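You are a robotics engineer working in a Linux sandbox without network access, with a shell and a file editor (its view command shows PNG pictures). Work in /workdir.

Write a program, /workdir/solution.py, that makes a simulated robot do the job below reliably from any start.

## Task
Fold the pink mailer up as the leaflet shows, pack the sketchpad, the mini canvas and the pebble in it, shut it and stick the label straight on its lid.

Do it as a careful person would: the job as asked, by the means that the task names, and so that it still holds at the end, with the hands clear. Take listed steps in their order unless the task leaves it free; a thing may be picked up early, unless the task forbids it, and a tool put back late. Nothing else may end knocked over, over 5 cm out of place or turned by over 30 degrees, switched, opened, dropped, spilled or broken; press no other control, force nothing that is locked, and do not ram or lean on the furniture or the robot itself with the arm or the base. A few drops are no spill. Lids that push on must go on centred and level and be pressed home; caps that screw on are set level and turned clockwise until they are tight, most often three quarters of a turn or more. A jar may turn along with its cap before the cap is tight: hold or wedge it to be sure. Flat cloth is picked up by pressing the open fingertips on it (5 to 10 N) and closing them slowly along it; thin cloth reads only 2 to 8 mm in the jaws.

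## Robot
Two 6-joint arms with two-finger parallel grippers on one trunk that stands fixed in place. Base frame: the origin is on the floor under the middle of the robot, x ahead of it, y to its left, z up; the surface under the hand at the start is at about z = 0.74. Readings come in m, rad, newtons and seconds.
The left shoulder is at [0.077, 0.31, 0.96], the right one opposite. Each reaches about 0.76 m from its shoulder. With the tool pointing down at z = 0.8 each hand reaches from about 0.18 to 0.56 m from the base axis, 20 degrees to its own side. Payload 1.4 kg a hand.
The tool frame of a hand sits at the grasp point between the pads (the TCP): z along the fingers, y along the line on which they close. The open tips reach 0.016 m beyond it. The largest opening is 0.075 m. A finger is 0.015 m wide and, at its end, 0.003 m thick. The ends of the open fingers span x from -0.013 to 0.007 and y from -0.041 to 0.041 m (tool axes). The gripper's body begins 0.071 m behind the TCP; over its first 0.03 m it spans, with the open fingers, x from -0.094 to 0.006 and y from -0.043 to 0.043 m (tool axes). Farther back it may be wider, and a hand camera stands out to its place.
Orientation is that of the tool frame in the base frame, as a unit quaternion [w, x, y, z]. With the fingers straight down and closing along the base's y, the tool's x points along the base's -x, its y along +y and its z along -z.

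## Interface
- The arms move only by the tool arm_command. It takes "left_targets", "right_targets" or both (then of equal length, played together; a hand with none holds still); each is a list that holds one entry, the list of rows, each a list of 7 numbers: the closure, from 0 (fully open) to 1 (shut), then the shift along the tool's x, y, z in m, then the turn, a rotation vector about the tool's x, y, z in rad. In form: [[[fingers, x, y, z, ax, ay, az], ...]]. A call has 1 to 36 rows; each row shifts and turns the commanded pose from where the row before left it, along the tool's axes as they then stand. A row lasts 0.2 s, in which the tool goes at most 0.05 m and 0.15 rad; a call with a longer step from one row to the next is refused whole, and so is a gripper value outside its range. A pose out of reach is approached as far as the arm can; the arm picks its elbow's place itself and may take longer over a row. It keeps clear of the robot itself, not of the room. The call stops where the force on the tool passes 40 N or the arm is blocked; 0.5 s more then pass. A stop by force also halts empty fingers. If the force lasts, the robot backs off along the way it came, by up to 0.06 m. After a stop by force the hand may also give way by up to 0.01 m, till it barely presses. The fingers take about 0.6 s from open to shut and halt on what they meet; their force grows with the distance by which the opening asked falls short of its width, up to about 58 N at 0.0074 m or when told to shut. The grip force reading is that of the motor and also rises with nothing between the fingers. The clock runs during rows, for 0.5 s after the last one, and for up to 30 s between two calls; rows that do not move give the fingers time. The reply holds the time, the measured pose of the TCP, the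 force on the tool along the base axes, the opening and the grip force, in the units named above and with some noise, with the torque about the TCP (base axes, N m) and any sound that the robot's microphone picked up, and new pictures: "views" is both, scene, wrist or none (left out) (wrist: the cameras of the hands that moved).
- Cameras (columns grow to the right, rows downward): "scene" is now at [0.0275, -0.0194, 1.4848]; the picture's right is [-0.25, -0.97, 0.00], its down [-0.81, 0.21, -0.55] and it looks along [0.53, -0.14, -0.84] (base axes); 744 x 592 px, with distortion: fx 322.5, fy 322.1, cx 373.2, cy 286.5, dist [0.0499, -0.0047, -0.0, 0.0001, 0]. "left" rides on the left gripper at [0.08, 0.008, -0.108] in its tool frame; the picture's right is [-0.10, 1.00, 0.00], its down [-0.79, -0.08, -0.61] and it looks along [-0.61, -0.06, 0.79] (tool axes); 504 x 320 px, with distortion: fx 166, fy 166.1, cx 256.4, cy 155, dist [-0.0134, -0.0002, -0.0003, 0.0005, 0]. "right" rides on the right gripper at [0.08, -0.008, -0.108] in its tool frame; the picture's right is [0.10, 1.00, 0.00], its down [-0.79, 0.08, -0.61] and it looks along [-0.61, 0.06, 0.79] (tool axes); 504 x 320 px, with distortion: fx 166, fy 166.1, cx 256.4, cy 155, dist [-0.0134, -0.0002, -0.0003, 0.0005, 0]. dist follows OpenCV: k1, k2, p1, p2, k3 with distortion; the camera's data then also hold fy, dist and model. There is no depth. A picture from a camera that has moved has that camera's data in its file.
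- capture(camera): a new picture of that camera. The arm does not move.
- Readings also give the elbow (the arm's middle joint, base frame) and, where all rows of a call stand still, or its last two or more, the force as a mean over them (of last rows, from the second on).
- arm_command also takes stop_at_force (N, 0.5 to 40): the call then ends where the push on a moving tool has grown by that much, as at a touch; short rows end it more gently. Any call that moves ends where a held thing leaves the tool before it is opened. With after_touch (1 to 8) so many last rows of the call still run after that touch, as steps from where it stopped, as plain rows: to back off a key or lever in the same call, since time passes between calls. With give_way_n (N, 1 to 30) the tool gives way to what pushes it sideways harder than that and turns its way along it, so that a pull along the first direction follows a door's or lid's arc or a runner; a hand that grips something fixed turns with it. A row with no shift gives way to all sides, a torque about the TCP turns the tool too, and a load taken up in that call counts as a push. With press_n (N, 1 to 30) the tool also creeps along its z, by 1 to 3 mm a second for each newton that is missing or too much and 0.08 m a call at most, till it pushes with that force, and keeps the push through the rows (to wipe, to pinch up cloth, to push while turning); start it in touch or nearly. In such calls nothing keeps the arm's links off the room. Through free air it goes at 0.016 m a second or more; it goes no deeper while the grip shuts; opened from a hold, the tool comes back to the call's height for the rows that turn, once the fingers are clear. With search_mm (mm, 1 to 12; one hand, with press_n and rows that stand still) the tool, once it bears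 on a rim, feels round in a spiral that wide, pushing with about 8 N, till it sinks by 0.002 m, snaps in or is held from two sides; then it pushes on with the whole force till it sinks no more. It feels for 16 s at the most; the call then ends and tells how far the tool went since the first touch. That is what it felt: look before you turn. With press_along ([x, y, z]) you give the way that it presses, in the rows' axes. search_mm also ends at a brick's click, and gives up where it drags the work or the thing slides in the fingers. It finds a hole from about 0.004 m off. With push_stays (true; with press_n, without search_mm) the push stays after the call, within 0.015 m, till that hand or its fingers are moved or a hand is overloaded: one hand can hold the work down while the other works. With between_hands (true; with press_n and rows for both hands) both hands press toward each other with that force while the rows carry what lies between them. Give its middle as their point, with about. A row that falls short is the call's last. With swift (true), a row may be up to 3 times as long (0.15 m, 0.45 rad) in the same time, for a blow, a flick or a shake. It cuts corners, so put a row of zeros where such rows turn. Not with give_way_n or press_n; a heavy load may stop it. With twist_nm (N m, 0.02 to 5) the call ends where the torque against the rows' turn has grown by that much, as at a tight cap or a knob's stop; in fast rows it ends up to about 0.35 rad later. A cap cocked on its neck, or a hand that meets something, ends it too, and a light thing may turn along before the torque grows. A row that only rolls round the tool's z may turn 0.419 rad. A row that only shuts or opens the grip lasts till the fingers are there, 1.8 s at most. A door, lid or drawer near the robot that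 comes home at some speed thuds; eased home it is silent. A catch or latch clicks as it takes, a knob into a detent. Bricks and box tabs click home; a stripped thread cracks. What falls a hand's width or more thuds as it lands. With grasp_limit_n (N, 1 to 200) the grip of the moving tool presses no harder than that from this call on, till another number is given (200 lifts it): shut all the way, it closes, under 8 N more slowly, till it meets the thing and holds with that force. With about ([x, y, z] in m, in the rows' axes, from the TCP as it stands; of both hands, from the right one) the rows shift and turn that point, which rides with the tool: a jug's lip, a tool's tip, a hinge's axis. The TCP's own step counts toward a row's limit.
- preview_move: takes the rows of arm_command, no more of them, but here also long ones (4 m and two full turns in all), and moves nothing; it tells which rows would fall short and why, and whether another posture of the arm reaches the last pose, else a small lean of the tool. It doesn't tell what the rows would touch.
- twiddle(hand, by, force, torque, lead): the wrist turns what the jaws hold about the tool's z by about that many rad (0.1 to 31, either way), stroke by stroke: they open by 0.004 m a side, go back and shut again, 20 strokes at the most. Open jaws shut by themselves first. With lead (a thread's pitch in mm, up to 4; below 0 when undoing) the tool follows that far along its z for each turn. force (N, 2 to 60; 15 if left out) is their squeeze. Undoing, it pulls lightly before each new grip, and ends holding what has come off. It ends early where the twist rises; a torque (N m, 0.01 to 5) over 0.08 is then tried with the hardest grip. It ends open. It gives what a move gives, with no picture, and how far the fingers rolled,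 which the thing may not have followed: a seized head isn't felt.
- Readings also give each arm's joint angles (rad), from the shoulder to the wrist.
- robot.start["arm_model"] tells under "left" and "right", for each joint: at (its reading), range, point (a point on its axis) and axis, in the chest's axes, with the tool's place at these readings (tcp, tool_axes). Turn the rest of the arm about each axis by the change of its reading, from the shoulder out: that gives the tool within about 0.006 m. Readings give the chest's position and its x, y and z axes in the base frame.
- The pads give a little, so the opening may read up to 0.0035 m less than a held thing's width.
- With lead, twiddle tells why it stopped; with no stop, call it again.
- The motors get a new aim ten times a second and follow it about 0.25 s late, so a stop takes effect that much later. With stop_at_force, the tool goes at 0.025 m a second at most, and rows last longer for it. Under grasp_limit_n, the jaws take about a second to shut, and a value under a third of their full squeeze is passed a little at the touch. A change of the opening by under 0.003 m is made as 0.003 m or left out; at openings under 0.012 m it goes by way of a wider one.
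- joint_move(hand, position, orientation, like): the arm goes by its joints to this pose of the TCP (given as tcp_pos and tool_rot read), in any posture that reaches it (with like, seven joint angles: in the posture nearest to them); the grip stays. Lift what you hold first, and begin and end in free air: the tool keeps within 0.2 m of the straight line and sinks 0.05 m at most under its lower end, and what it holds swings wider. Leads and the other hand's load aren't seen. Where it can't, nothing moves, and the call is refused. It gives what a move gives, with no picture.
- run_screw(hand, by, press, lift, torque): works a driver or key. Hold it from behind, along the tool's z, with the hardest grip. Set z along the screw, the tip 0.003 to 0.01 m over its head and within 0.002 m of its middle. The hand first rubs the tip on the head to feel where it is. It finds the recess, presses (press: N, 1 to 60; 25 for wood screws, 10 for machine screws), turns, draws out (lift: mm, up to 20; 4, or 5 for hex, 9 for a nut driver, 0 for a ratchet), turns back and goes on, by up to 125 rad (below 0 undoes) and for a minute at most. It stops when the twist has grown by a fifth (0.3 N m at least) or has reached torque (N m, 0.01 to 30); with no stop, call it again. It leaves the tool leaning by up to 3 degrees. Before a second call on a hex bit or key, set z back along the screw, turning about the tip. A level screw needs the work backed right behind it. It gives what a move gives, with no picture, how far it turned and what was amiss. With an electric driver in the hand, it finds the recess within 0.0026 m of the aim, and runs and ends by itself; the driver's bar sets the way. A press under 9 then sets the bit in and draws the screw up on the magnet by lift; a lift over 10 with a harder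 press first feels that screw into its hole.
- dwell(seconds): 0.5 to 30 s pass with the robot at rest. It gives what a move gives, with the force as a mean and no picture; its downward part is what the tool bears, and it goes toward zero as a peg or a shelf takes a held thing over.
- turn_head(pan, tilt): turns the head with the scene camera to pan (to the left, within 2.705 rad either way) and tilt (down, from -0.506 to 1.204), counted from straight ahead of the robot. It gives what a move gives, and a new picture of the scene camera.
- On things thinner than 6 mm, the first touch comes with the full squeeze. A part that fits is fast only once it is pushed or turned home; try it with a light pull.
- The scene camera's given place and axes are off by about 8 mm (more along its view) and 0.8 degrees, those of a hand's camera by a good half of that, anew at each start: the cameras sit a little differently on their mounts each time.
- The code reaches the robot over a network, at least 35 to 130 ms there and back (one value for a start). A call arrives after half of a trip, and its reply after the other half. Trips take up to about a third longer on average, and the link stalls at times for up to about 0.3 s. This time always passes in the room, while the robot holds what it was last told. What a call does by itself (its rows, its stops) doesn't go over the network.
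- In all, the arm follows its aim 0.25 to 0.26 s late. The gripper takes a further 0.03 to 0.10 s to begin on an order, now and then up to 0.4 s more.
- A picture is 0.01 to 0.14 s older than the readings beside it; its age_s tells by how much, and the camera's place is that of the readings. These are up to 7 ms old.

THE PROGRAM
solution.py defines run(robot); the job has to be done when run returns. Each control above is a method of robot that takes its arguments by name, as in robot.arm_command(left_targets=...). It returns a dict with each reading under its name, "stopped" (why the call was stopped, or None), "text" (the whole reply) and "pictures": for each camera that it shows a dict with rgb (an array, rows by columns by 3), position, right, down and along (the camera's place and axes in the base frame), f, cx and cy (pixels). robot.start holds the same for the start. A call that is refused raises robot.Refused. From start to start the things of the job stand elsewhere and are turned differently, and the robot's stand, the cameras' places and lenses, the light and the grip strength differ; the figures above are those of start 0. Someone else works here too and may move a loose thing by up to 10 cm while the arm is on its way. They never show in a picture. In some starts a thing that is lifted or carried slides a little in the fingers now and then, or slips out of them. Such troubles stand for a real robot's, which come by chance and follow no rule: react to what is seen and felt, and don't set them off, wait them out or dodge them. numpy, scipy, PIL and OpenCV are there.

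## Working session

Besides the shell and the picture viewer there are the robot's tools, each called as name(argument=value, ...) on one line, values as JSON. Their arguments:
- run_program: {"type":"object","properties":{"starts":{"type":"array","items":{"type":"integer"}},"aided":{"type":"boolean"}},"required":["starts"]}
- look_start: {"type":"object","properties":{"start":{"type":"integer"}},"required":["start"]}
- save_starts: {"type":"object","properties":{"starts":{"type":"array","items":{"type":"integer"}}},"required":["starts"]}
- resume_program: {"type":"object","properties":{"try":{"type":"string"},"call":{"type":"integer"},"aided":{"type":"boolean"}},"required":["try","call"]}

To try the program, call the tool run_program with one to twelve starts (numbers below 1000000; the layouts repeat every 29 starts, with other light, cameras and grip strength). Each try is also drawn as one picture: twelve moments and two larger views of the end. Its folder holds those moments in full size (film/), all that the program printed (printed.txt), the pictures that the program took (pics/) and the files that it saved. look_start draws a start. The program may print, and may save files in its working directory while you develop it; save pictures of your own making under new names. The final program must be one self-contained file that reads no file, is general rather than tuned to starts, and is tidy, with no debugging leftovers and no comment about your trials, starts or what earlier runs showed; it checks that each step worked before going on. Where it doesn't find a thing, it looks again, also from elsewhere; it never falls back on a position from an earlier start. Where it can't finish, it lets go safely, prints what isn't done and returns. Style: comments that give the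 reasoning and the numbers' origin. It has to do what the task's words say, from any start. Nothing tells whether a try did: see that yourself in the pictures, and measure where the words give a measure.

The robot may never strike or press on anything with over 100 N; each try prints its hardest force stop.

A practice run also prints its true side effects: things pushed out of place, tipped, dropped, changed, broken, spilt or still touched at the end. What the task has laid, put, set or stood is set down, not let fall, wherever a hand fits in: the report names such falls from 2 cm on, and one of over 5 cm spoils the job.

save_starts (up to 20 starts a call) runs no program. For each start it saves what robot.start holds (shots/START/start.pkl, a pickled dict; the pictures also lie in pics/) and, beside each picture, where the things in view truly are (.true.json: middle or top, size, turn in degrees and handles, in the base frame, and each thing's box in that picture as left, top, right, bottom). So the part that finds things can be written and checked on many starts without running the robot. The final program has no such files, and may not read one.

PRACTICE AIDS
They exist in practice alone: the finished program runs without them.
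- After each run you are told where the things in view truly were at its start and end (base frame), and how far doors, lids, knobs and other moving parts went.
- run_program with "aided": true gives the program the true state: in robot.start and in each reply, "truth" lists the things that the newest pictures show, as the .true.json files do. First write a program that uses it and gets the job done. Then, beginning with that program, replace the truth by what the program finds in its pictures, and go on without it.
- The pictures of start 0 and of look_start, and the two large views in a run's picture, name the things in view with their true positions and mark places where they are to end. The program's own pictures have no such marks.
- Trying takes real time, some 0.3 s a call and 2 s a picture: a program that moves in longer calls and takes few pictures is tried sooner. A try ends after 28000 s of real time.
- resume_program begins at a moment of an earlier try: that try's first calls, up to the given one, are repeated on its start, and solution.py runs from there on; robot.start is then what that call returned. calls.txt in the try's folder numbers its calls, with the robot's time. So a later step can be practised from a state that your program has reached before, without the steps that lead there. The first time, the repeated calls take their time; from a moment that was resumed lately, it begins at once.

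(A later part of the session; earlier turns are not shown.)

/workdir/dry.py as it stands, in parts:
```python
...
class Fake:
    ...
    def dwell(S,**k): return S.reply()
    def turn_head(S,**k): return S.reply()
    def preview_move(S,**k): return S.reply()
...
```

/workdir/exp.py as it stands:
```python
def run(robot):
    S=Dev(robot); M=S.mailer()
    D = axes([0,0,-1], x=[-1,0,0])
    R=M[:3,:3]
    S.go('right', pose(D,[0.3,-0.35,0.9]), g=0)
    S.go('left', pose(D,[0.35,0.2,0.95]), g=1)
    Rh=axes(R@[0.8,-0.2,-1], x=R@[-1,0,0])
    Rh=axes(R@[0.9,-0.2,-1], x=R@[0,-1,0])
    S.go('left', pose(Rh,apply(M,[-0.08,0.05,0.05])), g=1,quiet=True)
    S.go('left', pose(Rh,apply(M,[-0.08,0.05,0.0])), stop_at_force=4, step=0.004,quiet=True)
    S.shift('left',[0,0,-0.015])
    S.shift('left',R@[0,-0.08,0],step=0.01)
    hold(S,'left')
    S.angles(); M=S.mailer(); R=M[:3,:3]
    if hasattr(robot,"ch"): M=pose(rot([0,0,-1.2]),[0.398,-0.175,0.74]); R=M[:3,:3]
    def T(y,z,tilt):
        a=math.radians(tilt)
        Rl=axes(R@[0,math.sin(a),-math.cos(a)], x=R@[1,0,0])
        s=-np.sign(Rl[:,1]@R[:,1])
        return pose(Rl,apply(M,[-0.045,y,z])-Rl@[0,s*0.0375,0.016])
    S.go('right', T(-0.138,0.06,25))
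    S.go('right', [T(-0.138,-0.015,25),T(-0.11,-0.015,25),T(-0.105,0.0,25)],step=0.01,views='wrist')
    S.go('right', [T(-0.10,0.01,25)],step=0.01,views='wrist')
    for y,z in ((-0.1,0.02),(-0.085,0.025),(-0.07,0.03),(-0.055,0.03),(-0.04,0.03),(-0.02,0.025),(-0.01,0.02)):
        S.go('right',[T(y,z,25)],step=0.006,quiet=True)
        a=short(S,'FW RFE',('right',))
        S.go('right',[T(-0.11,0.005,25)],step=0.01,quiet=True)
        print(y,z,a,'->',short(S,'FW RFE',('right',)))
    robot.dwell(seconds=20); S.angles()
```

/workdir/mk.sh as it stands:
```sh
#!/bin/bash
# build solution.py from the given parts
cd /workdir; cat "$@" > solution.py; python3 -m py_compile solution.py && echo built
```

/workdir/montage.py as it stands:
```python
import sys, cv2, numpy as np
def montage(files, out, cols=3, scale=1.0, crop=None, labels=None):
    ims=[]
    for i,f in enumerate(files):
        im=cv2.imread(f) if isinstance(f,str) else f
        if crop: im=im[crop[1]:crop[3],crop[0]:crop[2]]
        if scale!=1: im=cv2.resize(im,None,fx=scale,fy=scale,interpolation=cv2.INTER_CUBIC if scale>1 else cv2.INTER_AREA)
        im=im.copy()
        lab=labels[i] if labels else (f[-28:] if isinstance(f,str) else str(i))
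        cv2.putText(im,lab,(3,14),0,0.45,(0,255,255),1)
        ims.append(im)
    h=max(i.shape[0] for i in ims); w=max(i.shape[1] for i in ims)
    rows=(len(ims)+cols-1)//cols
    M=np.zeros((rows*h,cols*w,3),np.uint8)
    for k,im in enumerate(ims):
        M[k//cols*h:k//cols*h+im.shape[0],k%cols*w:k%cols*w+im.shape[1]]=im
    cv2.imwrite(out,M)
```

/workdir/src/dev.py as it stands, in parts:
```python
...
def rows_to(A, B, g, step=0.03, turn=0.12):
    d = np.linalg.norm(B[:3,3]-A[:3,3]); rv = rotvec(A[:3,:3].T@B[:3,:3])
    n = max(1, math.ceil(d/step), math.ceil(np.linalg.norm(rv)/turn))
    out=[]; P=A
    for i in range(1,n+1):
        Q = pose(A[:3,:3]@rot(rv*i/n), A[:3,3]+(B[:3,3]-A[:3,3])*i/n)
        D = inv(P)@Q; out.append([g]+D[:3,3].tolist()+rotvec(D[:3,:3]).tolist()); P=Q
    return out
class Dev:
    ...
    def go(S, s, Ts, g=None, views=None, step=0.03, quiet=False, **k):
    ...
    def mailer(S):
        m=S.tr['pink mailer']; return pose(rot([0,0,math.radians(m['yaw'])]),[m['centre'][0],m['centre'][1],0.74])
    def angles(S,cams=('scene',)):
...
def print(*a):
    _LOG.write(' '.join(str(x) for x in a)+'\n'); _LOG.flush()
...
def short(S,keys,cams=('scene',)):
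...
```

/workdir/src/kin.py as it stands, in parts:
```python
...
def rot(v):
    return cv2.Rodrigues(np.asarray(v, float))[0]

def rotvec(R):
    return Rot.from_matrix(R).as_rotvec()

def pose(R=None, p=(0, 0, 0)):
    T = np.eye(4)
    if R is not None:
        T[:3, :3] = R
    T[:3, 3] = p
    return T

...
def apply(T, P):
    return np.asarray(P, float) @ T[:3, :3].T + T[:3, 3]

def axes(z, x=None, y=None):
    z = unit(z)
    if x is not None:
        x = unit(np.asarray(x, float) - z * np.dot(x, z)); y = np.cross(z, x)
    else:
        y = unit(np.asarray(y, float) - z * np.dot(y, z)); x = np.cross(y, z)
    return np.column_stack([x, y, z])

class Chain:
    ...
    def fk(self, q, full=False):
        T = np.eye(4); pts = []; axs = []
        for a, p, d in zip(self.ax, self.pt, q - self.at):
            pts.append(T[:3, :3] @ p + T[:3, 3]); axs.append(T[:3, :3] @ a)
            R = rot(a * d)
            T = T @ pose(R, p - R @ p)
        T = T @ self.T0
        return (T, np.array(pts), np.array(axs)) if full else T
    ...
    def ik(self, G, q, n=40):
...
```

run_program(starts=[7], aided=true)

```text
start 7: the program ran to its end; ended at 78 s after 41 calls; force stops 0; side effects: mailer is still touched; picture: runs/009_start7/film.png
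truly, at the start (base frame, m): pink mailer middle [0.429, -0.146, 0.741], turned -77.0 degrees; sketchpad middle [0.447, 0.382, 0.754], turned -40.0 degrees; pink mailer inside top [0.433, -0.145, 0.743], turned -77.0 degrees; mini canvas middle [0.537, 0.363, 0.754], turned -124.0 degrees; pebble middle [0.487, 0.3, 0.755], turned 52.0 degrees; label middle [0.614, 0.251, 0.821], turned -128.0 degrees; pink mailer left front ear middle [0.316, -0.053, 0.741], turned to -0.0 degrees (shut 90.0, open 0.0); pink mailer left wall top middle [0.394, 0.01, 0.741], turned to 0.0 degrees (shut 90.0, open 0.0); pink mailer left inner wall middle [0.386, 0.043, 0.741], turned to 0.0 degrees (shut 90.0, open 0.0); pink mailer left outer wall middle [0.401, -0.024, 0.741], turned to -0.0 degrees (shut 90.0, open 0.0); pink mailer front wall middle [0.341, -0.166, 0.741], turned to 0.0 degrees (shut 90.0, open 0.0); pink mailer left back ear middle [0.49, -0.013, 0.741], turned to 0.0 degrees (shut 90.0, open 0.0); pink mailer back wall middle [0.518, -0.126, 0.741], turned to -0.0 degrees (shut 90.0, open 0.0); pink mailer right front ear middle [0.368, -0.279, 0.741], turned to -0.0 degrees (shut 90.0, open 0.0); pink mailer left lid wing middle [0.581, -0.003, 0.741], turned to 0.0 degrees (shut 90.0, open 0.0); pink mailer right outer wall middle [0.457, -0.268, 0.741], turned to -0.0 degrees (shut 90.0, open 0.0)
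truly, at the end (base frame, m): pink mailer middle [0.401, -0.191, 0.742], turned -67.0 degrees; sketchpad middle [0.447, 0.382, 0.754], turned -40.0 degrees; pink mailer inside top [0.404, -0.189, 0.743], turned -67.0 degrees; mini canvas middle [0.537, 0.363, 0.754], turned -124.0 degrees; pebble middle [0.487, 0.3, 0.755], turned 52.0 degrees; label middle [0.614, 0.251, 0.821], turned -128.0 degrees; pink mailer left back ear middle [0.437, -0.049, 0.742], turned to 0.1 degrees (shut 90.0, open 0.0); pink mailer left outer wall middle [0.352, -0.076, 0.742], turned to 0.0 degrees (shut 90.0, open 0.0); pink mailer left wall top middle [0.338, -0.044, 0.742], turned to -0.0 degrees (shut 90.0, open 0.0); pink mailer left front ear middle [0.273, -0.119, 0.742], turned to 0.0 degrees (shut 90.0, open 0.0); pink mailer back wall middle [0.484, -0.155, 0.741], turned to 0.0 degrees (shut 90.0, open 0.0); pink mailer front wall middle [0.318, -0.226, 0.742], turned to 0.0 degrees (shut 90.0, open 0.0); pink mailer left inner wall middle [0.325, -0.012, 0.742], turned to -0.0 degrees (shut 90.0, open 0.0); pink mailer left lid wing middle [0.525, -0.023, 0.742], turned to 0.0 degrees (shut 90.0, open 0.0); pink mailer lid middle [0.566, -0.121, 0.742], turned to -0.0 degrees (shut 90.0, open 0.0); pink mailer right front ear middle [0.364, -0.333, 0.742], turned to -0.0 degrees (shut 90.0, open 0.0)
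truly, parts that move: pink mailer left front ear turns from 90 (shut) to 0 (open) degrees: -0 at the start, -0 to -0 on the way, 0 at the end; pink mailer left wall top turns from 90 (shut) to 0 (open) degrees: 0 at the start, 0 to 0 on the way, -0 at the end; pink mailer left inner wall turns from 90 (shut) to 0 (open) degrees: 0 at the start, 0 to 0 on the way, -0 at the end; pink mailer left outer wall turns from 90 (shut) to 0 (open) degrees: -0 at the start, -0 to -0 on the way, 0 at the end; pink mailer front wall turns from 90 (shut) to 0 (open) degrees: 0 at the start, 0 to 0 on the way, 0 at the end; pink mailer left back ear turns from 90 (shut) to 0 (open) degrees: 0 at the start, 0 to 0.1 on the way, 0.1 at the end; pink mailer back wall turns from 90 (shut) to 0 (open) degrees: -0 at the start, -0 to -0 on the way, 0 at the end; pink mailer right front ear turns from 90 (shut) to 0 (open) degrees: -0 at the start, -0 to -0 on the way, -0 at the end
```

```bash
cd /workdir; d=$(ls -d runs/* | tail -1); cut -c1-200 $d/log.txt | tail -n +5; python3 -c "
from montage import *
import glob
f=sorted(glob.glob('$d/pics/*right.png'))
montage([f[i] for i in (1,2,5,9,13,14)],'m1.png',3,1)"
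```

```text
  TRUTH m=([0.399, -0.183, 0.741], -67.0, 0) LBE=0 LOW=0 LWT=0 BW=0 LIW=0 LLW=0 LFE=0 L=0 FW=0 RFE=0
right 21.2 at [277.3 -174.0 832.6] err [-1.1 -0.8 2.3] [-0.2 0.5 -0.9] [-0.5, -0.1, 0.1] oth [-0.8, 5.2, 11.8] 
right 22.4 at [277.1 -173.6 812.9] err [-32.1 -12.4 42.6] [-0.1 0.4 -0.7] [1.0, -0.2, 0.9] oth [-1.1, 3.9, 10.3] 
    ["right hand out of reach, approached as far as the arm can: row 3 (row 3: the arm would meet the robot's body; short by 0.005 m and 0.0 rad)"]
right 23.4 at [278.2 -174.9 817.4] err [-35.7 -15.5 37.1] [-0.8 0.7 -0.4] [0.2, 0.1, -0.9] oth [-1.0, 4.3, 10.4] 
    ["right hand out of reach, approached as far as the arm can: row 2 (row 2: the arm would meet the robot's body; short by 0.009 m and 0.0 rad)"]
-0.1 0.02 FW=0 RFE=0 -> FW=0 RFE=0
-0.085 0.025 FW=0 RFE=0 -> FW=0 RFE=0
-0.07 0.03 FW=0 RFE=0 -> FW=0 RFE=0
-0.055 0.03 FW=0 RFE=0 -> FW=0 RFE=0
-0.04 0.03 FW=0 RFE=0 -> FW=0 RFE=0
-0.02 0.025 FW=0 RFE=None -> FW=0 RFE=0
-0.01 0.02 FW=0 RFE=None -> FW=0 RFE=0
  TRUTH m=([0.401, -0.191, 0.742], -67.0, 0) LBE=0 LOW=0 LWT=0 LFE=0 BW=0 FW=0 LIW=0 LLW=0 L=0 RFE=0
```

View /workdir/m1.png

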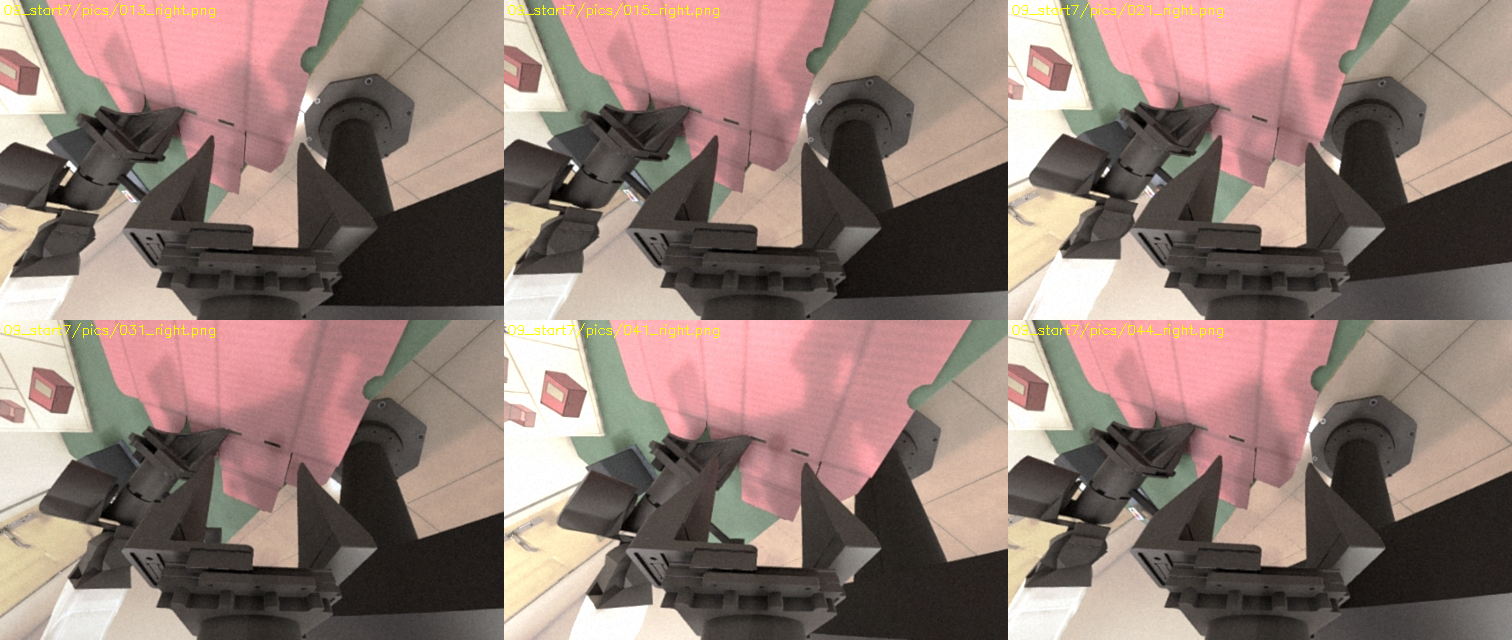

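```bash
cd /workdir; python3 - <<'E'
s=open('exp.py').read()
i=s.index("    S.go('right', T(-0.138,0.06")
s=s[:i]+'''    S.go('right', T(-0.138,0.06,8))
    S.go('right', [T(-0.138,-0.014,8),T(-0.108,-0.014,8)],step=0.01,views='wrist')
    A=lambda a,r=0.05: T(-0.059-r*math.cos(math.radians(a)),max(r*math.sin(math.radians(a))-0.014,-0.014),8)
    S.go('right', [A(a) for a in (10,20,30,40,50)],step=0.01,views='wrist')
    print(short(S,'FW RFE',('right',)))
    for y,z in ((-0.08,0.02),(-0.07,0.02),(-0.06,0.025),(-0.045,0.03),(-0.03,0.03),(-0.015,0.02),(-0.01,0.012)):
        S.go('right',[T(y,z,12)],step=0.006,quiet=True)
        a=short(S,'FW RFE',('right',))
        S.go('right',[T(-0.125,0.004,12)],step=0.01,quiet=True)
        print(y,z,a,'->',short(S,'FW RFE',('right',)))
    robot.dwell(seconds=20); S.angles()
'''
open('exp.py','w').write(s)
E
./mk.sh src/kin.py src/dev.py exp.py; python3 dry.py 7 | sed -n 8,11p
```

```text
built
8 r tcp [ 0.285 -0.17   0.821] q [ 0.71  0.1   2.42  0.49  1.62 -1.23] wrist [ 0.24 -0.14  1.06] 
9 r tcp [ 0.313 -0.16   0.747] q [ 0.68  0.44  2.38  0.19  1.61 -1.27] wrist [ 0.27 -0.13  0.99] 
10 r tcp [ 0.329 -0.154  0.786] q [ 0.66  0.35  2.28  0.38  1.61 -1.29] wrist [ 0.28 -0.13  1.02] 
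11 r tcp [ 0.338 -0.15   0.784] q [ 0.66  0.35  2.31  0.28  1.63 -1.29] wrist [ 0.28 -0.13  1.02] 
```

run_program(starts=[7], aided=true)

```text
start 7: the program ran to its end; ended at 88 s after 42 calls; force stops 0; side effects: mailer is still touched; mailer front is still touched; picture: runs/010_start7/film.png
truly, at the start (base frame, m): pink mailer middle [0.429, -0.146, 0.741], turned -77.0 degrees; sketchpad middle [0.447, 0.382, 0.754], turned -40.0 degrees; pink mailer inside top [0.433, -0.145, 0.743], turned -77.0 degrees; mini canvas middle [0.537, 0.363, 0.754], turned -124.0 degrees; pebble middle [0.487, 0.3, 0.755], turned 52.0 degrees; label middle [0.614, 0.251, 0.821], turned -128.0 degrees; pink mailer left front ear middle [0.316, -0.053, 0.741], turned to -0.0 degrees (shut 90.0, open 0.0); pink mailer left wall top middle [0.394, 0.01, 0.741], turned to 0.0 degrees (shut 90.0, open 0.0); pink mailer left inner wall middle [0.386, 0.043, 0.741], turned to 0.0 degrees (shut 90.0, open 0.0); pink mailer left outer wall middle [0.401, -0.024, 0.741], turned to -0.0 degrees (shut 90.0, open 0.0); pink mailer front wall middle [0.341, -0.166, 0.741], turned to 0.0 degrees (shut 90.0, open 0.0); pink mailer left back ear middle [0.49, -0.013, 0.741], turned to 0.0 degrees (shut 90.0, open 0.0); pink mailer back wall middle [0.518, -0.126, 0.741], turned to -0.0 degrees (shut 90.0, open 0.0); pink mailer right front ear middle [0.368, -0.279, 0.741], turned to -0.0 degrees (shut 90.0, open 0.0); pink mailer left lid wing middle [0.581, -0.003, 0.741], turned to 0.0 degrees (shut 90.0, open 0.0); pink mailer right outer wall middle [0.457, -0.268, 0.741], turned to -0.0 degrees (shut 90.0, open 0.0)
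truly, at the end (base frame, m): pink mailer middle [0.405, -0.193, 0.742], turned -65.0 degrees; sketchpad middle [0.447, 0.382, 0.754], turned -40.0 degrees; pink mailer inside top [0.408, -0.192, 0.743], turned -65.0 degrees; mini canvas middle [0.537, 0.363, 0.754], turned -124.0 degrees; pebble middle [0.487, 0.3, 0.755], turned 52.0 degrees; label middle [0.614, 0.251, 0.821], turned -128.0 degrees; pink mailer left back ear middle [0.436, -0.05, 0.742], turned to 0.1 degrees (shut 90.0, open 0.0); pink mailer left front ear middle [0.275, -0.126, 0.742], turned to 0.0 degrees (shut 90.0, open 0.0); pink mailer left outer wall middle [0.352, -0.08, 0.742], turned to 0.5 degrees (shut 90.0, open 0.0); pink mailer front wall middle [0.323, -0.232, 0.742], turned to -0.0 degrees (shut 90.0, open 0.0); pink mailer left wall top middle [0.337, -0.049, 0.742], turned to -0.0 degrees (shut 90.0, open 0.0); pink mailer back wall middle [0.487, -0.155, 0.741], turned to 0.0 degrees (shut 90.0, open 0.0); pink mailer left inner wall middle [0.322, -0.018, 0.742], turned to -0.0 degrees (shut 90.0, open 0.0); pink mailer left lid wing middle [0.523, -0.022, 0.742], turned to 0.0 degrees (shut 90.0, open 0.0); pink mailer lid middle [0.567, -0.117, 0.742], turned to -0.0 degrees (shut 90.0, open 0.0); pink mailer right front ear middle [0.373, -0.337, 0.742], turned to -0.0 degrees (shut 90.0, open 0.0)
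truly, parts that move: pink mailer left front ear turns from 90 (shut) to 0 (open) degrees: -0 at the start, -0 to -0 on the way, 0 at the end; pink mailer left wall top turns from 90 (shut) to 0 (open) degrees: 0 at the start, 0 to 0 on the way, -0 at the end; pink mailer left inner wall turns from 90 (shut) to 0 (open) degrees: 0 at the start, 0 to 0 on the way, -0 at the end; pink mailer left outer wall turns from 90 (shut) to 0 (open) degrees: -0 at the start, -0 to 0.7 on the way, 0.5 at the end; pink mailer front wall turns from 90 (shut) to 0 (open) degrees: 0 at the start, -0.1 to 3.1 on the way, -0 at the end; pink mailer left back ear turns from 90 (shut) to 0 (open) degrees: 0 at the start, 0 to 0.1 on the way, 0.1 at the end; pink mailer back wall turns from 90 (shut) to 0 (open) degrees: -0 at the start, -0 to 4.4 on the way, 0 at the end; pink mailer right front ear turns from 90 (shut) to 0 (open) degrees: -0 at the start, -0 to -0 on the way, -0 at the end
```

```bash
cd /workdir; d=$(ls -d runs/* | tail -1); cut -c1-200 $d/log.txt | tail -n +6; python3 -c "
from montage import *
import glob
f=sorted(glob.glob('$d/pics/*right.png'))
montage([f[i] for i in (1,2,5,10,14,15)],'m1.png',3,1)"
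```

```text
right 21.1 at [286.1 -171.6 824.5] err [0.5 -1.2 3.4] [-0.1 -0.3 -0.8] [-0.6, -0.1, 0.3] oth [-0.9, 3.4, 10.2] 
right 24.1 at [288.8 -171.1 756.0] err [-24.8 -11.6 8.9] [-2.9 3.9 -0.5] [-8.9, -0.6, 16.0] oth [-1.3, 4.2, 10.9] 
right 25.7 at [302.1 -171.2 775.3] err [-27.2 -17.8 -10.1] [-3.6 5.4 -0.7] [-2.6, -1.9, -1.7] oth [-1.5, 4.4, 10.4] 
FW=3 RFE=0
-0.08 0.02 FW=3 RFE=0 -> FW=1 RFE=0
-0.07 0.02 FW=1 RFE=0 -> FW=0 RFE=0
-0.06 0.025 FW=0 RFE=0 -> FW=0 RFE=0
-0.045 0.03 FW=0 RFE=0 -> FW=0 RFE=0
-0.03 0.03 FW=0 RFE=None -> FW=0 RFE=0
-0.015 0.02 FW=0 RFE=None -> FW=0 RFE=0
-0.01 0.012 FW=0 RFE=None -> FW=0 RFE=0
  TRUTH m=([0.405, -0.193, 0.742], -65.0, 0) LBE=0 LFE=0 LOW=0 FW=0 LWT=0 BW=0 LIW=0 LLW=0 L=0 RFE=0
```

View /workdir/m1.png

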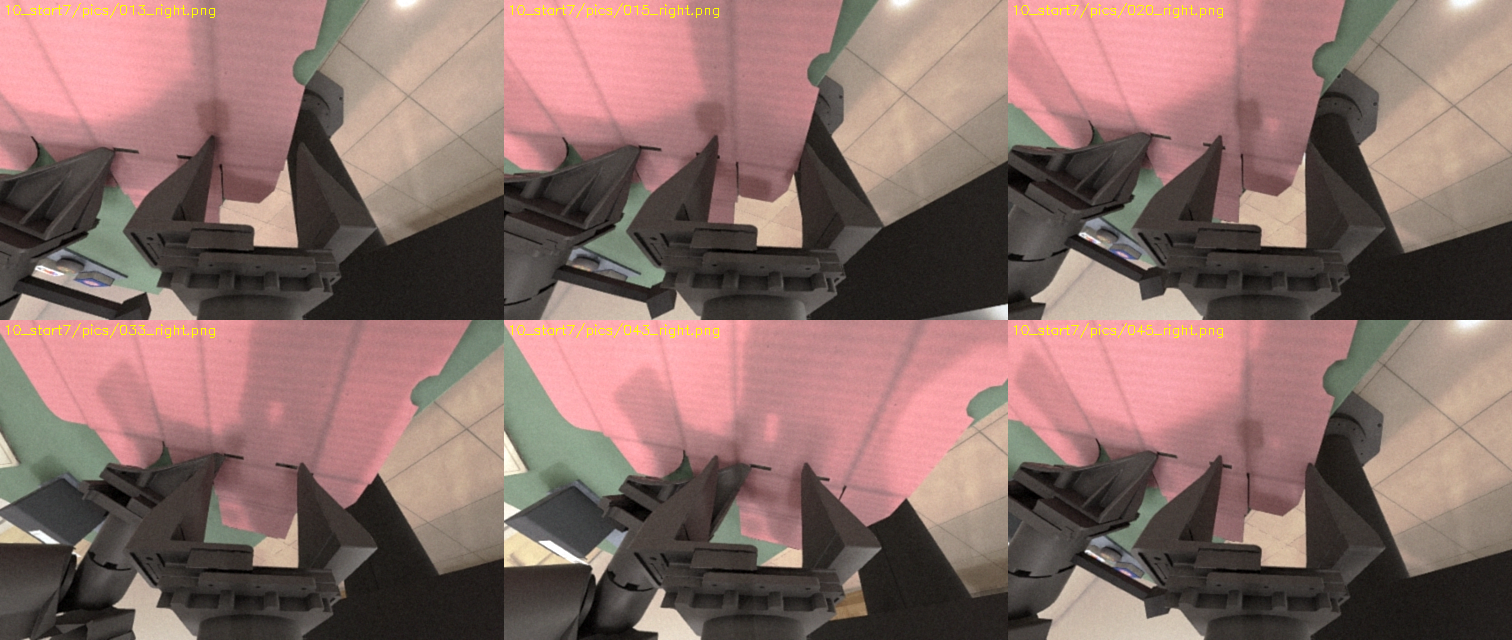

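```bash
cd /workdir; cat > gen_prev.py <<'E'
from dry import *
F=Fake(7,False); rng=np.random.default_rng(0)
D = axes([0,0,-1], x=[-1,0,0])
def rnd(s,box,maxt):
    for _ in range(1000):
        p=rng.uniform(*box); t=np.radians(rng.uniform(0,maxt)); az=rng.uniform(0,6.28)
        z=[np.sin(t)*np.cos(az),np.sin(t)*np.sin(az),-np.cos(t)]
        a=rng.uniform(0,6.28); R=axes(z,x=[np.cos(a),np.sin(a),0])
        yield pose(R,p)
def ok(s,A,B,q0):
    rv=rotvec(A[:3,:3].T@B[:3,:3]); q=q0
    for u in np.linspace(0,1,21)[1:]:
        q,e=F.ch[s].ik(pose(A[:3,:3]@rot(rv*u),A[:3,3]+u*(B[:3,3]-A[:3,3])),q)
        if e>1e-3: return False
    return True
H={'right':pose(D,[0.36,-0.38,0.9]),'left':pose(D,[0.36,0.38,0.9])}
q0={s:F.ch[s].ik(H[s],F.q[s])[0] for s in H}
out=[]
def some(s,n,box,maxt,A=None):
    L=[]
    for T in rnd(s,box,maxt):
        if ok(s,H[s],T,q0[s]): L.append(np.round(T,4).tolist())
        if len(L)==n: break
    return L
out.append((None,some('right',150,([0.17,-0.55,0.76],[0.36,0.1,0.86]),75)))
for p,z,x in [([0.38,-0.1,0.84],[0,-.7,-1],[-1,0,0]),([0.38,-0.05,0.84],[0,0,-1],[0,1,0]),([0.42,-0.18,0.84],[0.3,-1.2,-1],[0,1,0]),([0.33,-0.08,0.84],[0.3,-.4,-1],[-1,0,0])]:
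    T=pose(axes(z,x=x),p); print(ok('left',H['left'],T,q0['left']))
    out.append((np.round(T,4).tolist(),some('right',50,(np.array(p)+[-.08,-.12,-.05],np.array(p)+[.08,.03,.05]),60)))
open('prev_data.py','w').write('PREV='+repr(out)+'\n')
E
python3 gen_prev.py
cat >> src/dev.py <<'E'
import pickle
class Rec:
    """Logs every call and reply (without pixels)."""
    def __init__(S,robot):
        S._r=robot; S.start=robot.start; S.Refused=robot.Refused; S._f=open('rec.pkl','wb'); S._log('start',{},robot.start)
        if hasattr(robot,'ch'): S.ch=robot.ch
    def _log(S,n,k,r):
        d={a:b for a,b in r.items() if a!='pictures'}
        d['pictures']={c:{a:b for a,b in p.items() if a!='rgb'} for c,p in r.get('pictures',{}).items()}
        pickle.dump((n,k,d),S._f); S._f.flush()
    def __getattr__(S,n):
        f=getattr(S._r,n)
        def g(**k):
            r=f(**k); S._log(n,k,r); return r
        return g
E
cat > exp.py <<'E'
def run(robot):
    robot=Rec(robot)
    S=Dev(robot); M=S.mailer(); R=M[:3,:3]
    D = axes([0,0,-1], x=[-1,0,0])
    H={'right':pose(D,[0.36,-0.38,0.9]),'left':pose(D,[0.36,0.38,0.9])}
    S.go('left',H['left']); S.go('right',pose(D,[0.15,-0.6,0.95]),views='scene')
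    robot.turn_head(pan=-0.3,tilt=1.0)
    S.go('right',H['right'])
    res=[]
    for L,Ts in PREV:
        if L is not None:
            S.go('left',np.array(L),g=1)
        for T in Ts:
            T=np.array(T); A=S.cmd['right']; T[:3,:3]=axes(T[:3,2],x=T[:3,0])
            n=30
            rows=rows_to(A,T,0,step=np.linalg.norm(A[:3,3]-T[:3,3])/29.5,turn=9)
            r=robot.preview_move(right_targets=[rows])
            res.append((A,T,len(rows),S.r['left_joint angles'],S.r['right_joint angles'],r['text']))
        if L is not None: S.go('left',H['left'])
    pickle.dump(res,open('prev.pkl','wb'))
    # pictures of the flat blank from many poses
    for X,Y,h,z,x in [(0,0,.1,[0,0,-1],[-1,0,0]),(0.12,0.05,.05,[-.3,0,-1],[-1,0,0]),(0.1,0.15,.08,[-.3,0,-1],[-1,0,0]),(0.03,0.2,.08,[0.2,0,-1],[-1,0,0]),(0.0,0.0,.05,[0,.5,-1],[0,-1,0]),(0.1,0.0,.05,[0,.8,-1],[-1,0,0]),(0.1,-0.05,.05,[0,0,-1],[0,1,0]),(0.0,0.1,.05,[.7,0,-1],[0,-1,0])]:
        S.go('right',pose(axes(z,x=x),apply(M,[X,Y,h])),views='both')
    # stiffness: presses on the blank
    for X,Y,z,x in [(0.05,0,[0,0,-1],[-1,0,0]),(0.05,0,[0,.8,-1],[-1,0,0]),(0,0.1,[.7,0,-1],[0,-1,0])]:
        Rh=axes(z,x=x)
        S.go('right',pose(Rh,apply(M,[X,Y,0.05])),g=1)
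        for h in (0.02,0.005,-0.015,-0.035,0.0,0.02): S.go('right',pose(Rh,apply(M,[X,Y,h])),step=0.01,views='wrist' if h in(0.02,-0.035) else None)
    S.go('right',H['right'])
E
./mk.sh src/kin.py src/dev.py prev_data.py exp.py; python3 dry.py 7 | grep -E "FAIL|tight"
```

```text
True
True
True
True
built
13 r tcp [ 0.504 -0.252  0.79 ] q [0.09 1.32 0.53 1.53 1.55 0.09] wrist [ 0.59 -0.25  1.02] FAIL 0.072
14 r tcp [ 0.597 -0.21   0.82 ] q [0.14 1.26 0.53 1.32 1.53 0.15] wrist [ 0.58 -0.23  1.04] FAIL 0.086
15 r tcp [ 0.63 -0.13  0.82] q [0.28 1.24 0.53 1.11 1.63 0.28] wrist [ 0.56 -0.15  1.05] FAIL 0.077
16 r tcp [ 0.429 -0.146  0.79 ] q [ 0.29  1.9   0.03  1.54  1.09 -1.37] wrist [ 0.56 -0.15  0.85] FAIL 0.195
17 r tcp [ 0.451 -0.244  0.79 ] q [-0.11  1.94  0.03  1.54  0.88 -0.31] wrist [ 0.57 -0.36  0.82] FAIL 0.191
18 r tcp [ 0.403 -0.255  0.79 ] q [-0.    1.93  0.03  1.54  1.56  1.47] wrist [ 0.58 -0.3   0.83] FAIL 0.218
19 r tcp [ 0.526 -0.124  0.79 ] q [-0.    1.24  1.83  1.54  0.03  2.06] wrist [ 0.41 -0.3   0.81] FAIL 0.370
20 r tcp [ 0.44  -0.195  0.79 ] q [-0.86  1.23  3.05  1.54  0.03  2.06] wrist [ 0.11 -0.35  0.89] FAIL 0.484
21 r tcp [ 0.44  -0.195  0.76 ] q [-0.91  1.33  3.05  1.54  0.03  2.06] wrist [ 0.1  -0.35  0.89] FAIL 0.436
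22 r tcp [ 0.44  -0.195  0.745] q [-0.53  1.19  2.76  1.54  0.03  2.06] wrist [ 0.17 -0.36  0.85] FAIL 0.472
23 r tcp [ 0.44  -0.195  0.725] q [-0.45  1.25  2.66  1.54  0.03  2.06] wrist [ 0.19 -0.36  0.82] FAIL 0.480
24 r tcp [ 0.44  -0.195  0.705] q [-0.43  1.31  2.58  1.54  0.03  2.06] wrist [ 0.2  -0.36  0.81] FAIL 0.483
25 r tcp [ 0.44  -0.195  0.74 ] q [-0.48  1.21  2.71  1.54  0.03  2.06] wrist [ 0.18 -0.36  0.84] FAIL 0.482
26 r tcp [ 0.44  -0.195  0.76 ] q [-0.56  1.16  2.81  1.54  0.03  2.06] wrist [ 0.16 -0.36  0.86] FAIL 0.474
27 r tcp [ 0.44  -0.195  0.79 ] q [-0.23  1.19  2.34  1.54  0.03  2.06] wrist [ 0.28 -0.35  0.81] FAIL 0.491
28 r tcp [ 0.44  -0.195  0.76 ] q [-0.22  1.28  2.27  1.54  0.03  2.06] wrist [ 0.28 -0.35  0.79] FAIL 0.490
29 r tcp [ 0.44  -0.195  0.745] q [-0.22  1.33  2.23  1.54  0.03  2.06] wrist [ 0.29 -0.35  0.78] FAIL 0.488
30 r tcp [ 0.44  -0.195  0.725] q [-0.21  1.39  2.17  1.54  0.03  2.06] wrist [ 0.29 -0.35  0.76] FAIL 0.487
31 r tcp [ 0.44  -0.195  0.705] q [-0.21  1.45  2.11  1.54  0.03  2.06] wrist [ 0.29 -0.35  0.74] FAIL 0.486
32 r tcp [ 0.44  -0.195  0.74 ] q [-0.22  1.34  2.22  1.54  0.03  2.06] wrist [ 0.29 -0.35  0.77] FAIL 0.487
33 r tcp [ 0.44  -0.195  0.76 ] q [-0.22  1.28  2.27  1.54  0.03  2.06] wrist [ 0.28 -0.35  0.79] FAIL 0.488
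34 r tcp [ 0.526 -0.124  0.79 ] q [-0.    1.24  1.83  1.54  0.03  2.06] wrist [ 0.41 -0.3   0.81] FAIL 0.481
35 r tcp [ 0.526 -0.124  0.76 ] q [0.01 1.33 1.77 1.54 0.03 2.06] wrist [ 0.41 -0.3   0.78] FAIL 0.372
36 r tcp [ 0.526 -0.124  0.745] q [0.01 1.38 1.74 1.54 0.03 2.06] wrist [ 0.41 -0.29  0.77] FAIL 0.373
37 r tcp [ 0.526 -0.124  0.725] q [0.02 1.45 1.68 1.54 0.03 2.06] wrist [ 0.4  -0.29  0.75] FAIL 0.374
38 r tcp [ 0.526 -0.124  0.705] q [0.02 1.52 1.62 1.54 0.03 2.06] wrist [ 0.4  -0.29  0.73] FAIL 0.374
39 r tcp [ 0.526 -0.124  0.74 ] q [0.02 1.4  1.72 1.54 0.03 2.06] wrist [ 0.4  -0.29  0.76] FAIL 0.374
40 r tcp [ 0.526 -0.124  0.76 ] q [0.01 1.33 1.77 1.54 0.03 2.06] wrist [ 0.41 -0.3   0.78] FAIL 0.373
41 r tcp [ 0.36 -0.38  0.9 ] q [-0.9   0.74  3.05  1.54  0.03  2.06] wrist [ 0.12 -0.38  0.92] FAIL 0.434
```

run_program(starts=[7], aided=true)

```text
start 7: the program ran to its end; ended at 131 s after 392 calls; force stops 1, the hardest at 40 N; side effects: none; picture: runs/011_start7/film.png
truly, at the start (base frame, m): pink mailer middle [0.429, -0.146, 0.741], turned -77.0 degrees; sketchpad middle [0.447, 0.382, 0.754], turned -40.0 degrees; pink mailer inside top [0.433, -0.145, 0.743], turned -77.0 degrees; mini canvas middle [0.537, 0.363, 0.754], turned -124.0 degrees; pebble middle [0.487, 0.3, 0.755], turned 52.0 degrees; label middle [0.614, 0.251, 0.821], turned -128.0 degrees; pink mailer left front ear middle [0.316, -0.053, 0.741], turned to -0.0 degrees (shut 90.0, open 0.0); pink mailer left wall top middle [0.394, 0.01, 0.741], turned to 0.0 degrees (shut 90.0, open 0.0); pink mailer left inner wall middle [0.386, 0.043, 0.741], turned to 0.0 degrees (shut 90.0, open 0.0); pink mailer left outer wall middle [0.401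, -0.024, 0.741], turned to -0.0 degrees (shut 90.0, open 0.0); pink mailer front wall middle [0.341, -0.166, 0.741], turned to 0.0 degrees (shut 90.0, open 0.0); pink mailer left back ear middle [0.49, -0.013, 0.741], turned to 0.0 degrees (shut 90.0, open 0.0); pink mailer back wall middle [0.518, -0.126, 0.741], turned to -0.0 degrees (shut 90.0, open 0.0); pink mailer right front ear middle [0.368, -0.279, 0.741], turned to -0.0 degrees (shut 90.0, open 0.0); pink mailer left lid wing middle [0.581, -0.003, 0.741], turned to 0.0 degrees (shut 90.0, open 0.0); pink mailer right outer wall middle [0.457, -0.268, 0.741], turned to -0.0 degrees (shut 90.0, open 0.0)
truly, at the end (base frame, m): pink mailer middle [0.452, -0.142, 0.741], turned -79.0 degrees; sketchpad middle [0.447, 0.382, 0.754], turned -40.0 degrees; pink mailer inside top [0.456, -0.142, 0.743], turned -79.0 degrees; mini canvas middle [0.537, 0.363, 0.754], turned -124.0 degrees; pebble middle [0.487, 0.3, 0.755], turned 52.0 degrees; label middle [0.614, 0.251, 0.821], turned -128.0 degrees; pink mailer right front ear middle [0.386, -0.273, 0.742], turned to 0.1 degrees (shut 90.0, open 0.0); pink mailer right inner wall middle [0.488, -0.333, 0.742], turned to 0.0 degrees (shut 90.0, open 0.0); pink mailer right wall top middle [0.481, -0.3, 0.742], turned to 0.0 degrees (shut 90.0, open 0.0); pink mailer right outer wall middle [0.475, -0.265, 0.742], turned to 0.0 degrees (shut 90.0, open 0.0); folded white t-shirt middle [0.437, -0.57, 0.771], turned -89.0 degrees; folded teal t-shirt middle [0.447, -0.565, 0.75], turned -91.0 degrees; small grey board middle [0.559, 0.294, 0.743], turned -128.0 degrees; pink mailer front wall middle [0.363, -0.159, 0.742], turned to 0.2 degrees (shut 90.0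, open 0.0); pink mailer right back ear middle [0.561, -0.24, 0.742], turned to 0.3 degrees (shut 90.0, open 0.0); label feeder middle [0.646, 0.225, 0.783], turned -128.0 degrees
truly, parts that move: pink mailer left front ear turns from 90 (shut) to 0 (open) degrees: -0 at the start, -0 to 0.3 on the way, 0.3 at the end; pink mailer left wall top turns from 90 (shut) to 0 (open) degrees: 0 at the start, 0 to 0 on the way, 0 at the end; pink mailer left inner wall turns from 90 (shut) to 0 (open) degrees: 0 at the start, 0 to 0 on the way, 0 at the end; pink mailer left outer wall turns from 90 (shut) to 0 (open) degrees: -0 at the start, -0 to 0.2 on the way, 0 at the end; pink mailer front wall turns from 90 (shut) to 0 (open) degrees: 0 at the start, -1.1 to 0.2 on the way, 0.2 at the end; pink mailer left back ear turns from 90 (shut) to 0 (open) degrees: 0 at the start, 0 to 0.3 on the way, 0.3 at the end; pink mailer back wall turns from 90 (shut) to 0 (open) degrees: -0 at the start, -0 to 0.1 on the way, -0 at the end; pink mailer right front ear turns from 90 (shut) to 0 (open) degrees: -0 at the start, -0 to 0.1 on the way, 0.1 at the end
```

```bash
cd /workdir; cat > an1.py <<'E'
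from dry import *
import re, collections
F=Fake(7,False)
res=pickle.load(open('runs/011_start7/prev.pkl','rb'))
print(collections.Counter(re.sub(r'[\d.]+','#',r[5])[:110] for r in res).most_common(8))
data=[]
for A,T,n,ql,qr,txt in res:
    q=np.array(qr)[Chain.USED]; ql=np.array(ql)[Chain.USED]; rv=rotvec(A[:3,:3].T@T[:3,:3])
    m=re.search(r'row (\d+): ([^;]*);',txt); k=int(m.group(1)) if m else n+1
    for i in range(1,min(k,n)+1):
        q,e=F.ch['right'].ik(pose(A[:3,:3]@rot(rv*i/n),A[:3,3]+i/n*(T[:3,3]-A[:3,3])),q)
        if i==k: data.append((q,ql,m.group(2)))
        elif i>=k-1 or i%6==0: data.append((q,ql,'ok'))
pickle.dump(data,open('coll.pkl','wb'))
for q,ql,w in data:
    if 'body' in w or 'itself' in w:
        T,p,_=F.ch['right'].fk(q,True); print(w[-12:],np.round(q,2),'w',np.round(p[3],2),'tcp',np.round(T[:3,3],2),'cam',np.round(apply(T,[.08,0,-.108]),2))
E
python3 an1.py | head -40; grep -n -B1 -A1 "reach\|stopped" runs/011_start7/log.txt | cut -c1-170 | head -20
```

```text
[('every row is in reach', 216), ("right hand would fall short: row #, #, #, # (row #: the arm would meet the robot's body; short by # m and # ra", 8), ('right hand would fall short: row # (row #: the arm would meet the other arm; short by # m and # rad; no clear ', 8), ('right hand would fall short: row #, #, #, #, #, #, #, # (row #: the arm would meet the other arm; short by # m', 8), ('right hand would fall short: row #, #, # (row #: the arm would meet the other arm; short by # m and # rad; no ', 7), ('right hand would fall short: row #, #, #, #, #, #, #, #, #, #, #, #, # (row #: the arm would meet the other ar', 7), ("right hand would fall short: row #, #, # (row #: the arm would meet the robot's body; short by # m and # rad; ", 6), ('right hand would fall short: row #, #, #,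 #, #, #, #, #, #, # (row #: the arm would meet the other arm; short ', 6)]
robot's body [ 1.12  0.58  1.77  0.91  1.51 -1.12] w [0.23 0.04 1.05] tcp [ 0.23 -0.01  0.81] cam [ 0.29 -0.07  0.92]
robot's body [ 1.24  1.08  1.6   0.38  2.65 -1.17] w [0.19 0.09 0.89] tcp [0.35 0.03 0.78] cam [0.28 0.01 0.89]
robot's body [-0.55  0.3   2.48  0.81  0.99 -1.57] w [ 0.26 -0.42  1.  ] tcp [ 0.2  -0.32  0.79] cam [ 0.16 -0.44  0.83]
robot's body [-0.69  0.03  2.79  0.15  0.88 -0.06] w [ 0.19 -0.4   1.01] tcp [ 0.25 -0.32  0.8 ] cam [ 0.13 -0.32  0.87]
robot's body [-0.78  0.88  1.96  1.45  1.41  1.13] w [ 0.31 -0.55  0.91] tcp [ 0.2  -0.35  0.83] cam [ 0.31 -0.38  0.91]
robot's body [ 0.6  -0.4   2.65  0.48  2.02  0.07] w [ 0.18 -0.22  1.1 ] tcp [ 0.26 -0.25  0.87] cam [ 0.14 -0.27  0.93]
robot's body [ 1.04  0.18  2.26  0.61  1.81 -0.02] w [ 0.2  -0.07  1.07] tcp [ 0.22 -0.11  0.83] cam [ 0.15 -0.17  0.93]
robot's body [-0.63 -0.32  2.75  0.37  1.65  0.82] w [ 0.17 -0.38  1.06] tcp [ 0.23 -0.4   0.83] cam [ 0.2 -0.3  0.9]
robot's body [-1.13 -0.1   2.67  0.36  1.58  1.76] w [ 0.14 -0.46  1.05] tcp [ 0.2  -0.5   0.82] cam [ 0.27 -0.46  0.92]
robot's body [-0.11 -0.38  2.58  0.59  1.76 -0.04] w [ 0.21 -0.32  1.11] tcp [ 0.25 -0.35  0.87] cam [ 0.14 -0.32  0.94]
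robot's body [0.57 0.37 2.46 0.43 1.37 1.3 ] w [ 0.27 -0.17  0.99] tcp [ 0.2  -0.12  0.77] cam [ 0.16 -0.08  0.89]
robot's body [ 0.98 -0.15  2.63  0.16  1.66  0.01] w [ 0.16 -0.15  1.07] tcp [ 0.21 -0.09  0.83] cam [ 0.14 -0.19  0.89]
robot's body [ 1.11  0.64  1.86  0.42  1.48 -0.28] w [0.22 0.03 1.01] tcp [0.23 0.05 0.77] cam [ 0.21 -0.06  0.85]
robot's body [-0.56  0.65  2.97 -0.88  0.64  0.95] w [ 0.16 -0.36  0.92] tcp [ 0.27 -0.25  0.78] cam [ 0.17 -0.24  0.87]
robot's body [-0.49 -0.19  2.83  0.02  1.45 -0.22] w [ 0.18 -0.37  1.03] tcp [ 0.25 -0.39  0.8 ] cam [ 0.14 -0.36  0.86]
robot's body [ 0.55 -0.29  2.8   0.25  1.44 -0.72] w [ 0.18 -0.23  1.05] tcp [ 0.23 -0.2   0.81] cam [ 0.19 -0.31  0.88]
robot's body [ 1.05 -0.35  2.97 -0.33  1.92 -0.53] w [ 0.11 -0.21  1.03] tcp [ 0.25 -0.13  0.85] cam [ 0.18 -0.24  0.87]
robot's body [ 0.41 -0.21  2.74  0.33  1.21  0.96] w [ 0.2  -0.24  1.05] tcp [ 0.2  -0.14  0.84] cam [ 0.12 -0.15  0.94]
robot's body [ 0.79 -0.06  2.84 -0.23  1.46 -0.54] w [ 0.16 -0.2   1.02] tcp [ 0.24 -0.13  0.79] cam [ 0.2  -0.24  0.84]
robot's body [ 0.82 -0.05  2.94 -0.23  1.88 -1.05] w [ 0.15 -0.21  1.  ] tcp [ 0.27 -0.21  0.8 ] cam [ 0.23 -0.3   0.89]
robot's body [ 0.36  0.51  2.35  1.03  2.05 -1.15] w [ 0.32 -0.2   0.97] tcp [ 0.22 -0.36  0.84] cam [ 0.28 -0.35  0.95]
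robot's body [ 1.04  0.53  1.95  0.75  1.57 -0.71] w [0.24 0.   1.03] tcp [ 0.23 -0.06  0.79] cam [ 0.25 -0.13  0.91]
robot's body [-0.61  0.06  2.57  0.53  1.61  0.92] w [ 0.23 -0.42  1.04] tcp [ 0.22 -0.38  0.8 ] cam [ 0.22 -0.3   0.9 ]
robot's body [1.05 0.48 1.98 0.66 1.67 0.21] w [ 0.23 -0.    1.04] tcp [ 0.22 -0.04  0.8 ] cam [ 0.16 -0.1   0.9 ]
robot's body [ 0.9   0.26  2.38  0.37  1.49 -1.04] w [ 0.22 -0.1   1.03] tcp [ 0.25 -0.11  0.78] cam [ 0.27 -0.2   0.88]
robot's body [1.2  0.26 2.35 0.45 2.25 0.21] w [ 0.16 -0.06  1.03] tcp [ 0.24 -0.11  0.82] cam [ 0.13 -0.16  0.89]
robot's body [-0.16  0.59  2.28  1.02  0.82 -1.09] w [ 0.35 -0.35  0.96] tcp [ 0.2  -0.24  0.81] cam [ 0.17 -0.36  0.86]
robot's body [-0.83  0.18  2.59  0.39  1.39 -0.08] w [ 0.2  -0.46  1.01] tcp [ 0.19 -0.4   0.78] cam [ 0.12 -0.36  0.88]
robot's body [ 0.37 -0.22  2.81 -0.05  1.98  0.83] w [ 0.19 -0.25  1.04] tcp [ 0.31 -0.24  0.83] cam [ 0.19 -0.18  0.86]
robot's body [-0.71 -0.03  2.39  0.91  1.96  1.73] w [ 0.23 -0.45  1.09] tcp [ 0.2  -0.45  0.85] cam [ 0.29 -0.38  0.92]
robot's body [ 1.17 -0.12  2.67  0.32  2.41 -0.01] w [ 0.13 -0.14  1.05] tcp [ 0.24 -0.18  0.86] cam [ 0.13 -0.24  0.91]
robot's body [ 1.15  0.37  2.76 -1.17  1.72 -1.13] w [ 0.13 -0.14  0.96] tcp [0.28 0.03 0.85] cam [ 0.28 -0.11  0.87]
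robot's body [-1.09  0.21  2.63  0.2   0.89  0.44] w [ 0.16 -0.48  1.  ] tcp [ 0.25 -0.41  0.81] cam [ 0.18 -0.36  0.9 ]
robot's body [ 1.03  0.79  1.62  1.2   1.5  -1.31] w [0.27 0.06 1.  ] tcp [ 0.24 -0.06  0.79] cam [ 0.33 -0.08  0.89]
robot's body [0.83 0.25 2.5  0.35 1.61 0.4 ] w [ 0.22 -0.13  1.01] tcp [ 0.19 -0.14  0.77] cam [ 0.11 -0.17  0.87]
robot's body [-0.62  0.61  2.23  1.08  1.32  0.93] w [ 0.31 -0.47  0.96] tcp [ 0.2  -0.31  0.82] cam [ 0.27 -0.31  0.94]
robot's body [-0.48  0.23  2.55  0.01  1.78 -0.39] w [ 0.26 -0.4   1.01] tcp [ 0.27 -0.47  0.78] cam [ 0.17 -0.42  0.86]
robot's body [0.93 0.06 2.42 0.38 2.43 1.28] w [ 0.2  -0.11  1.07] tcp [ 0.31 -0.13  0.86] cam [ 0.19 -0.07  0.86]
13-right 80.4 at [487.0 -227.8 805.4] err [-17.7 23.9 15.4] [-0.3 -4.6 -0.2] [-2.4, -1.2, -0.2] oth [-0.9, -0.8, 0.4] 
14:    ['right hand out of reach, approached as far as the arm can: row 4 (row 4: joint 4 at its end (1 is at the shoulder); short by 0.005 m and 0.017 rad)']
15-right 81.2 at [488.5 -227.9 804.9] err [-109.2 -18.2 -15.1] [-0.3 -4.7 -0.2] [-1.0, -0.4, 0.6] oth [-0.1, 0.6, -0.8] 
16:    ['right hand out of reach, approached as far as the arm can: row 1 (row 1: joint 4 at its end (1 is at the shoulder); short by 0.026 m and 0.0 rad)']
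17-right 82.8 at [518.2 -150.3 798.0] err [-112.4 -20.1 -22.0] [-0.0 -3.4 0.3] [2.7, 0.6, -0.3] oth [-1.8, 0.1, -0.5] 
--
21-right 95.3 at [319.5 -252.4 759.9] err [-206.9 -128.9 -30.1] [-50.2 -1.5 138.2] [0.3, 0.0, 0.5] oth [-1.1, 0.5, -0.5] 
22:    ['right hand out of reach, approached as far as the arm can: row 6 (row 6: joint 6 at its end (1 is at the shoulder); short by 0.008 m and 0.122 rad)']
23-right 96.6 at [319.2 -251.0 759.9] err [-121.0 -56.3 -30.1] [13.5 6.0 -120.7] [1.0, 1.6, 1.1] oth [-0.9, -1.4, 0.1] 
24:    ['right hand out of reach, approached as far as the arm can: row 1 (row 1: joint 6 at its end (1 is at the shoulder); short by 0.008 m and 0.105 rad)']
25:right 97.9 at [322.8 -248.0 756.9] err [-117.4 -53.3 -3.1] [15.1 7.0 -120.6] [0.6, -1.0, -0.1] oth [-0.5, 0.0, -0.5] stopped in row 4 (right hand): the force
26:    ['right hand out of reach, approached as far as the arm can: row 4 (row 4: joint 6 at its end (1 is at the shoulder); short by 0.008 m and 0.0 rad)', 'stops so far
27-right 102.1 at [418.4 -201.8 758.4] err [-21.8 -7.1 13.4] [-1.1 4.8 -0.1] [-3.5, -0.3, 6.4] oth [-0.2, -0.4, -0.3] 
```

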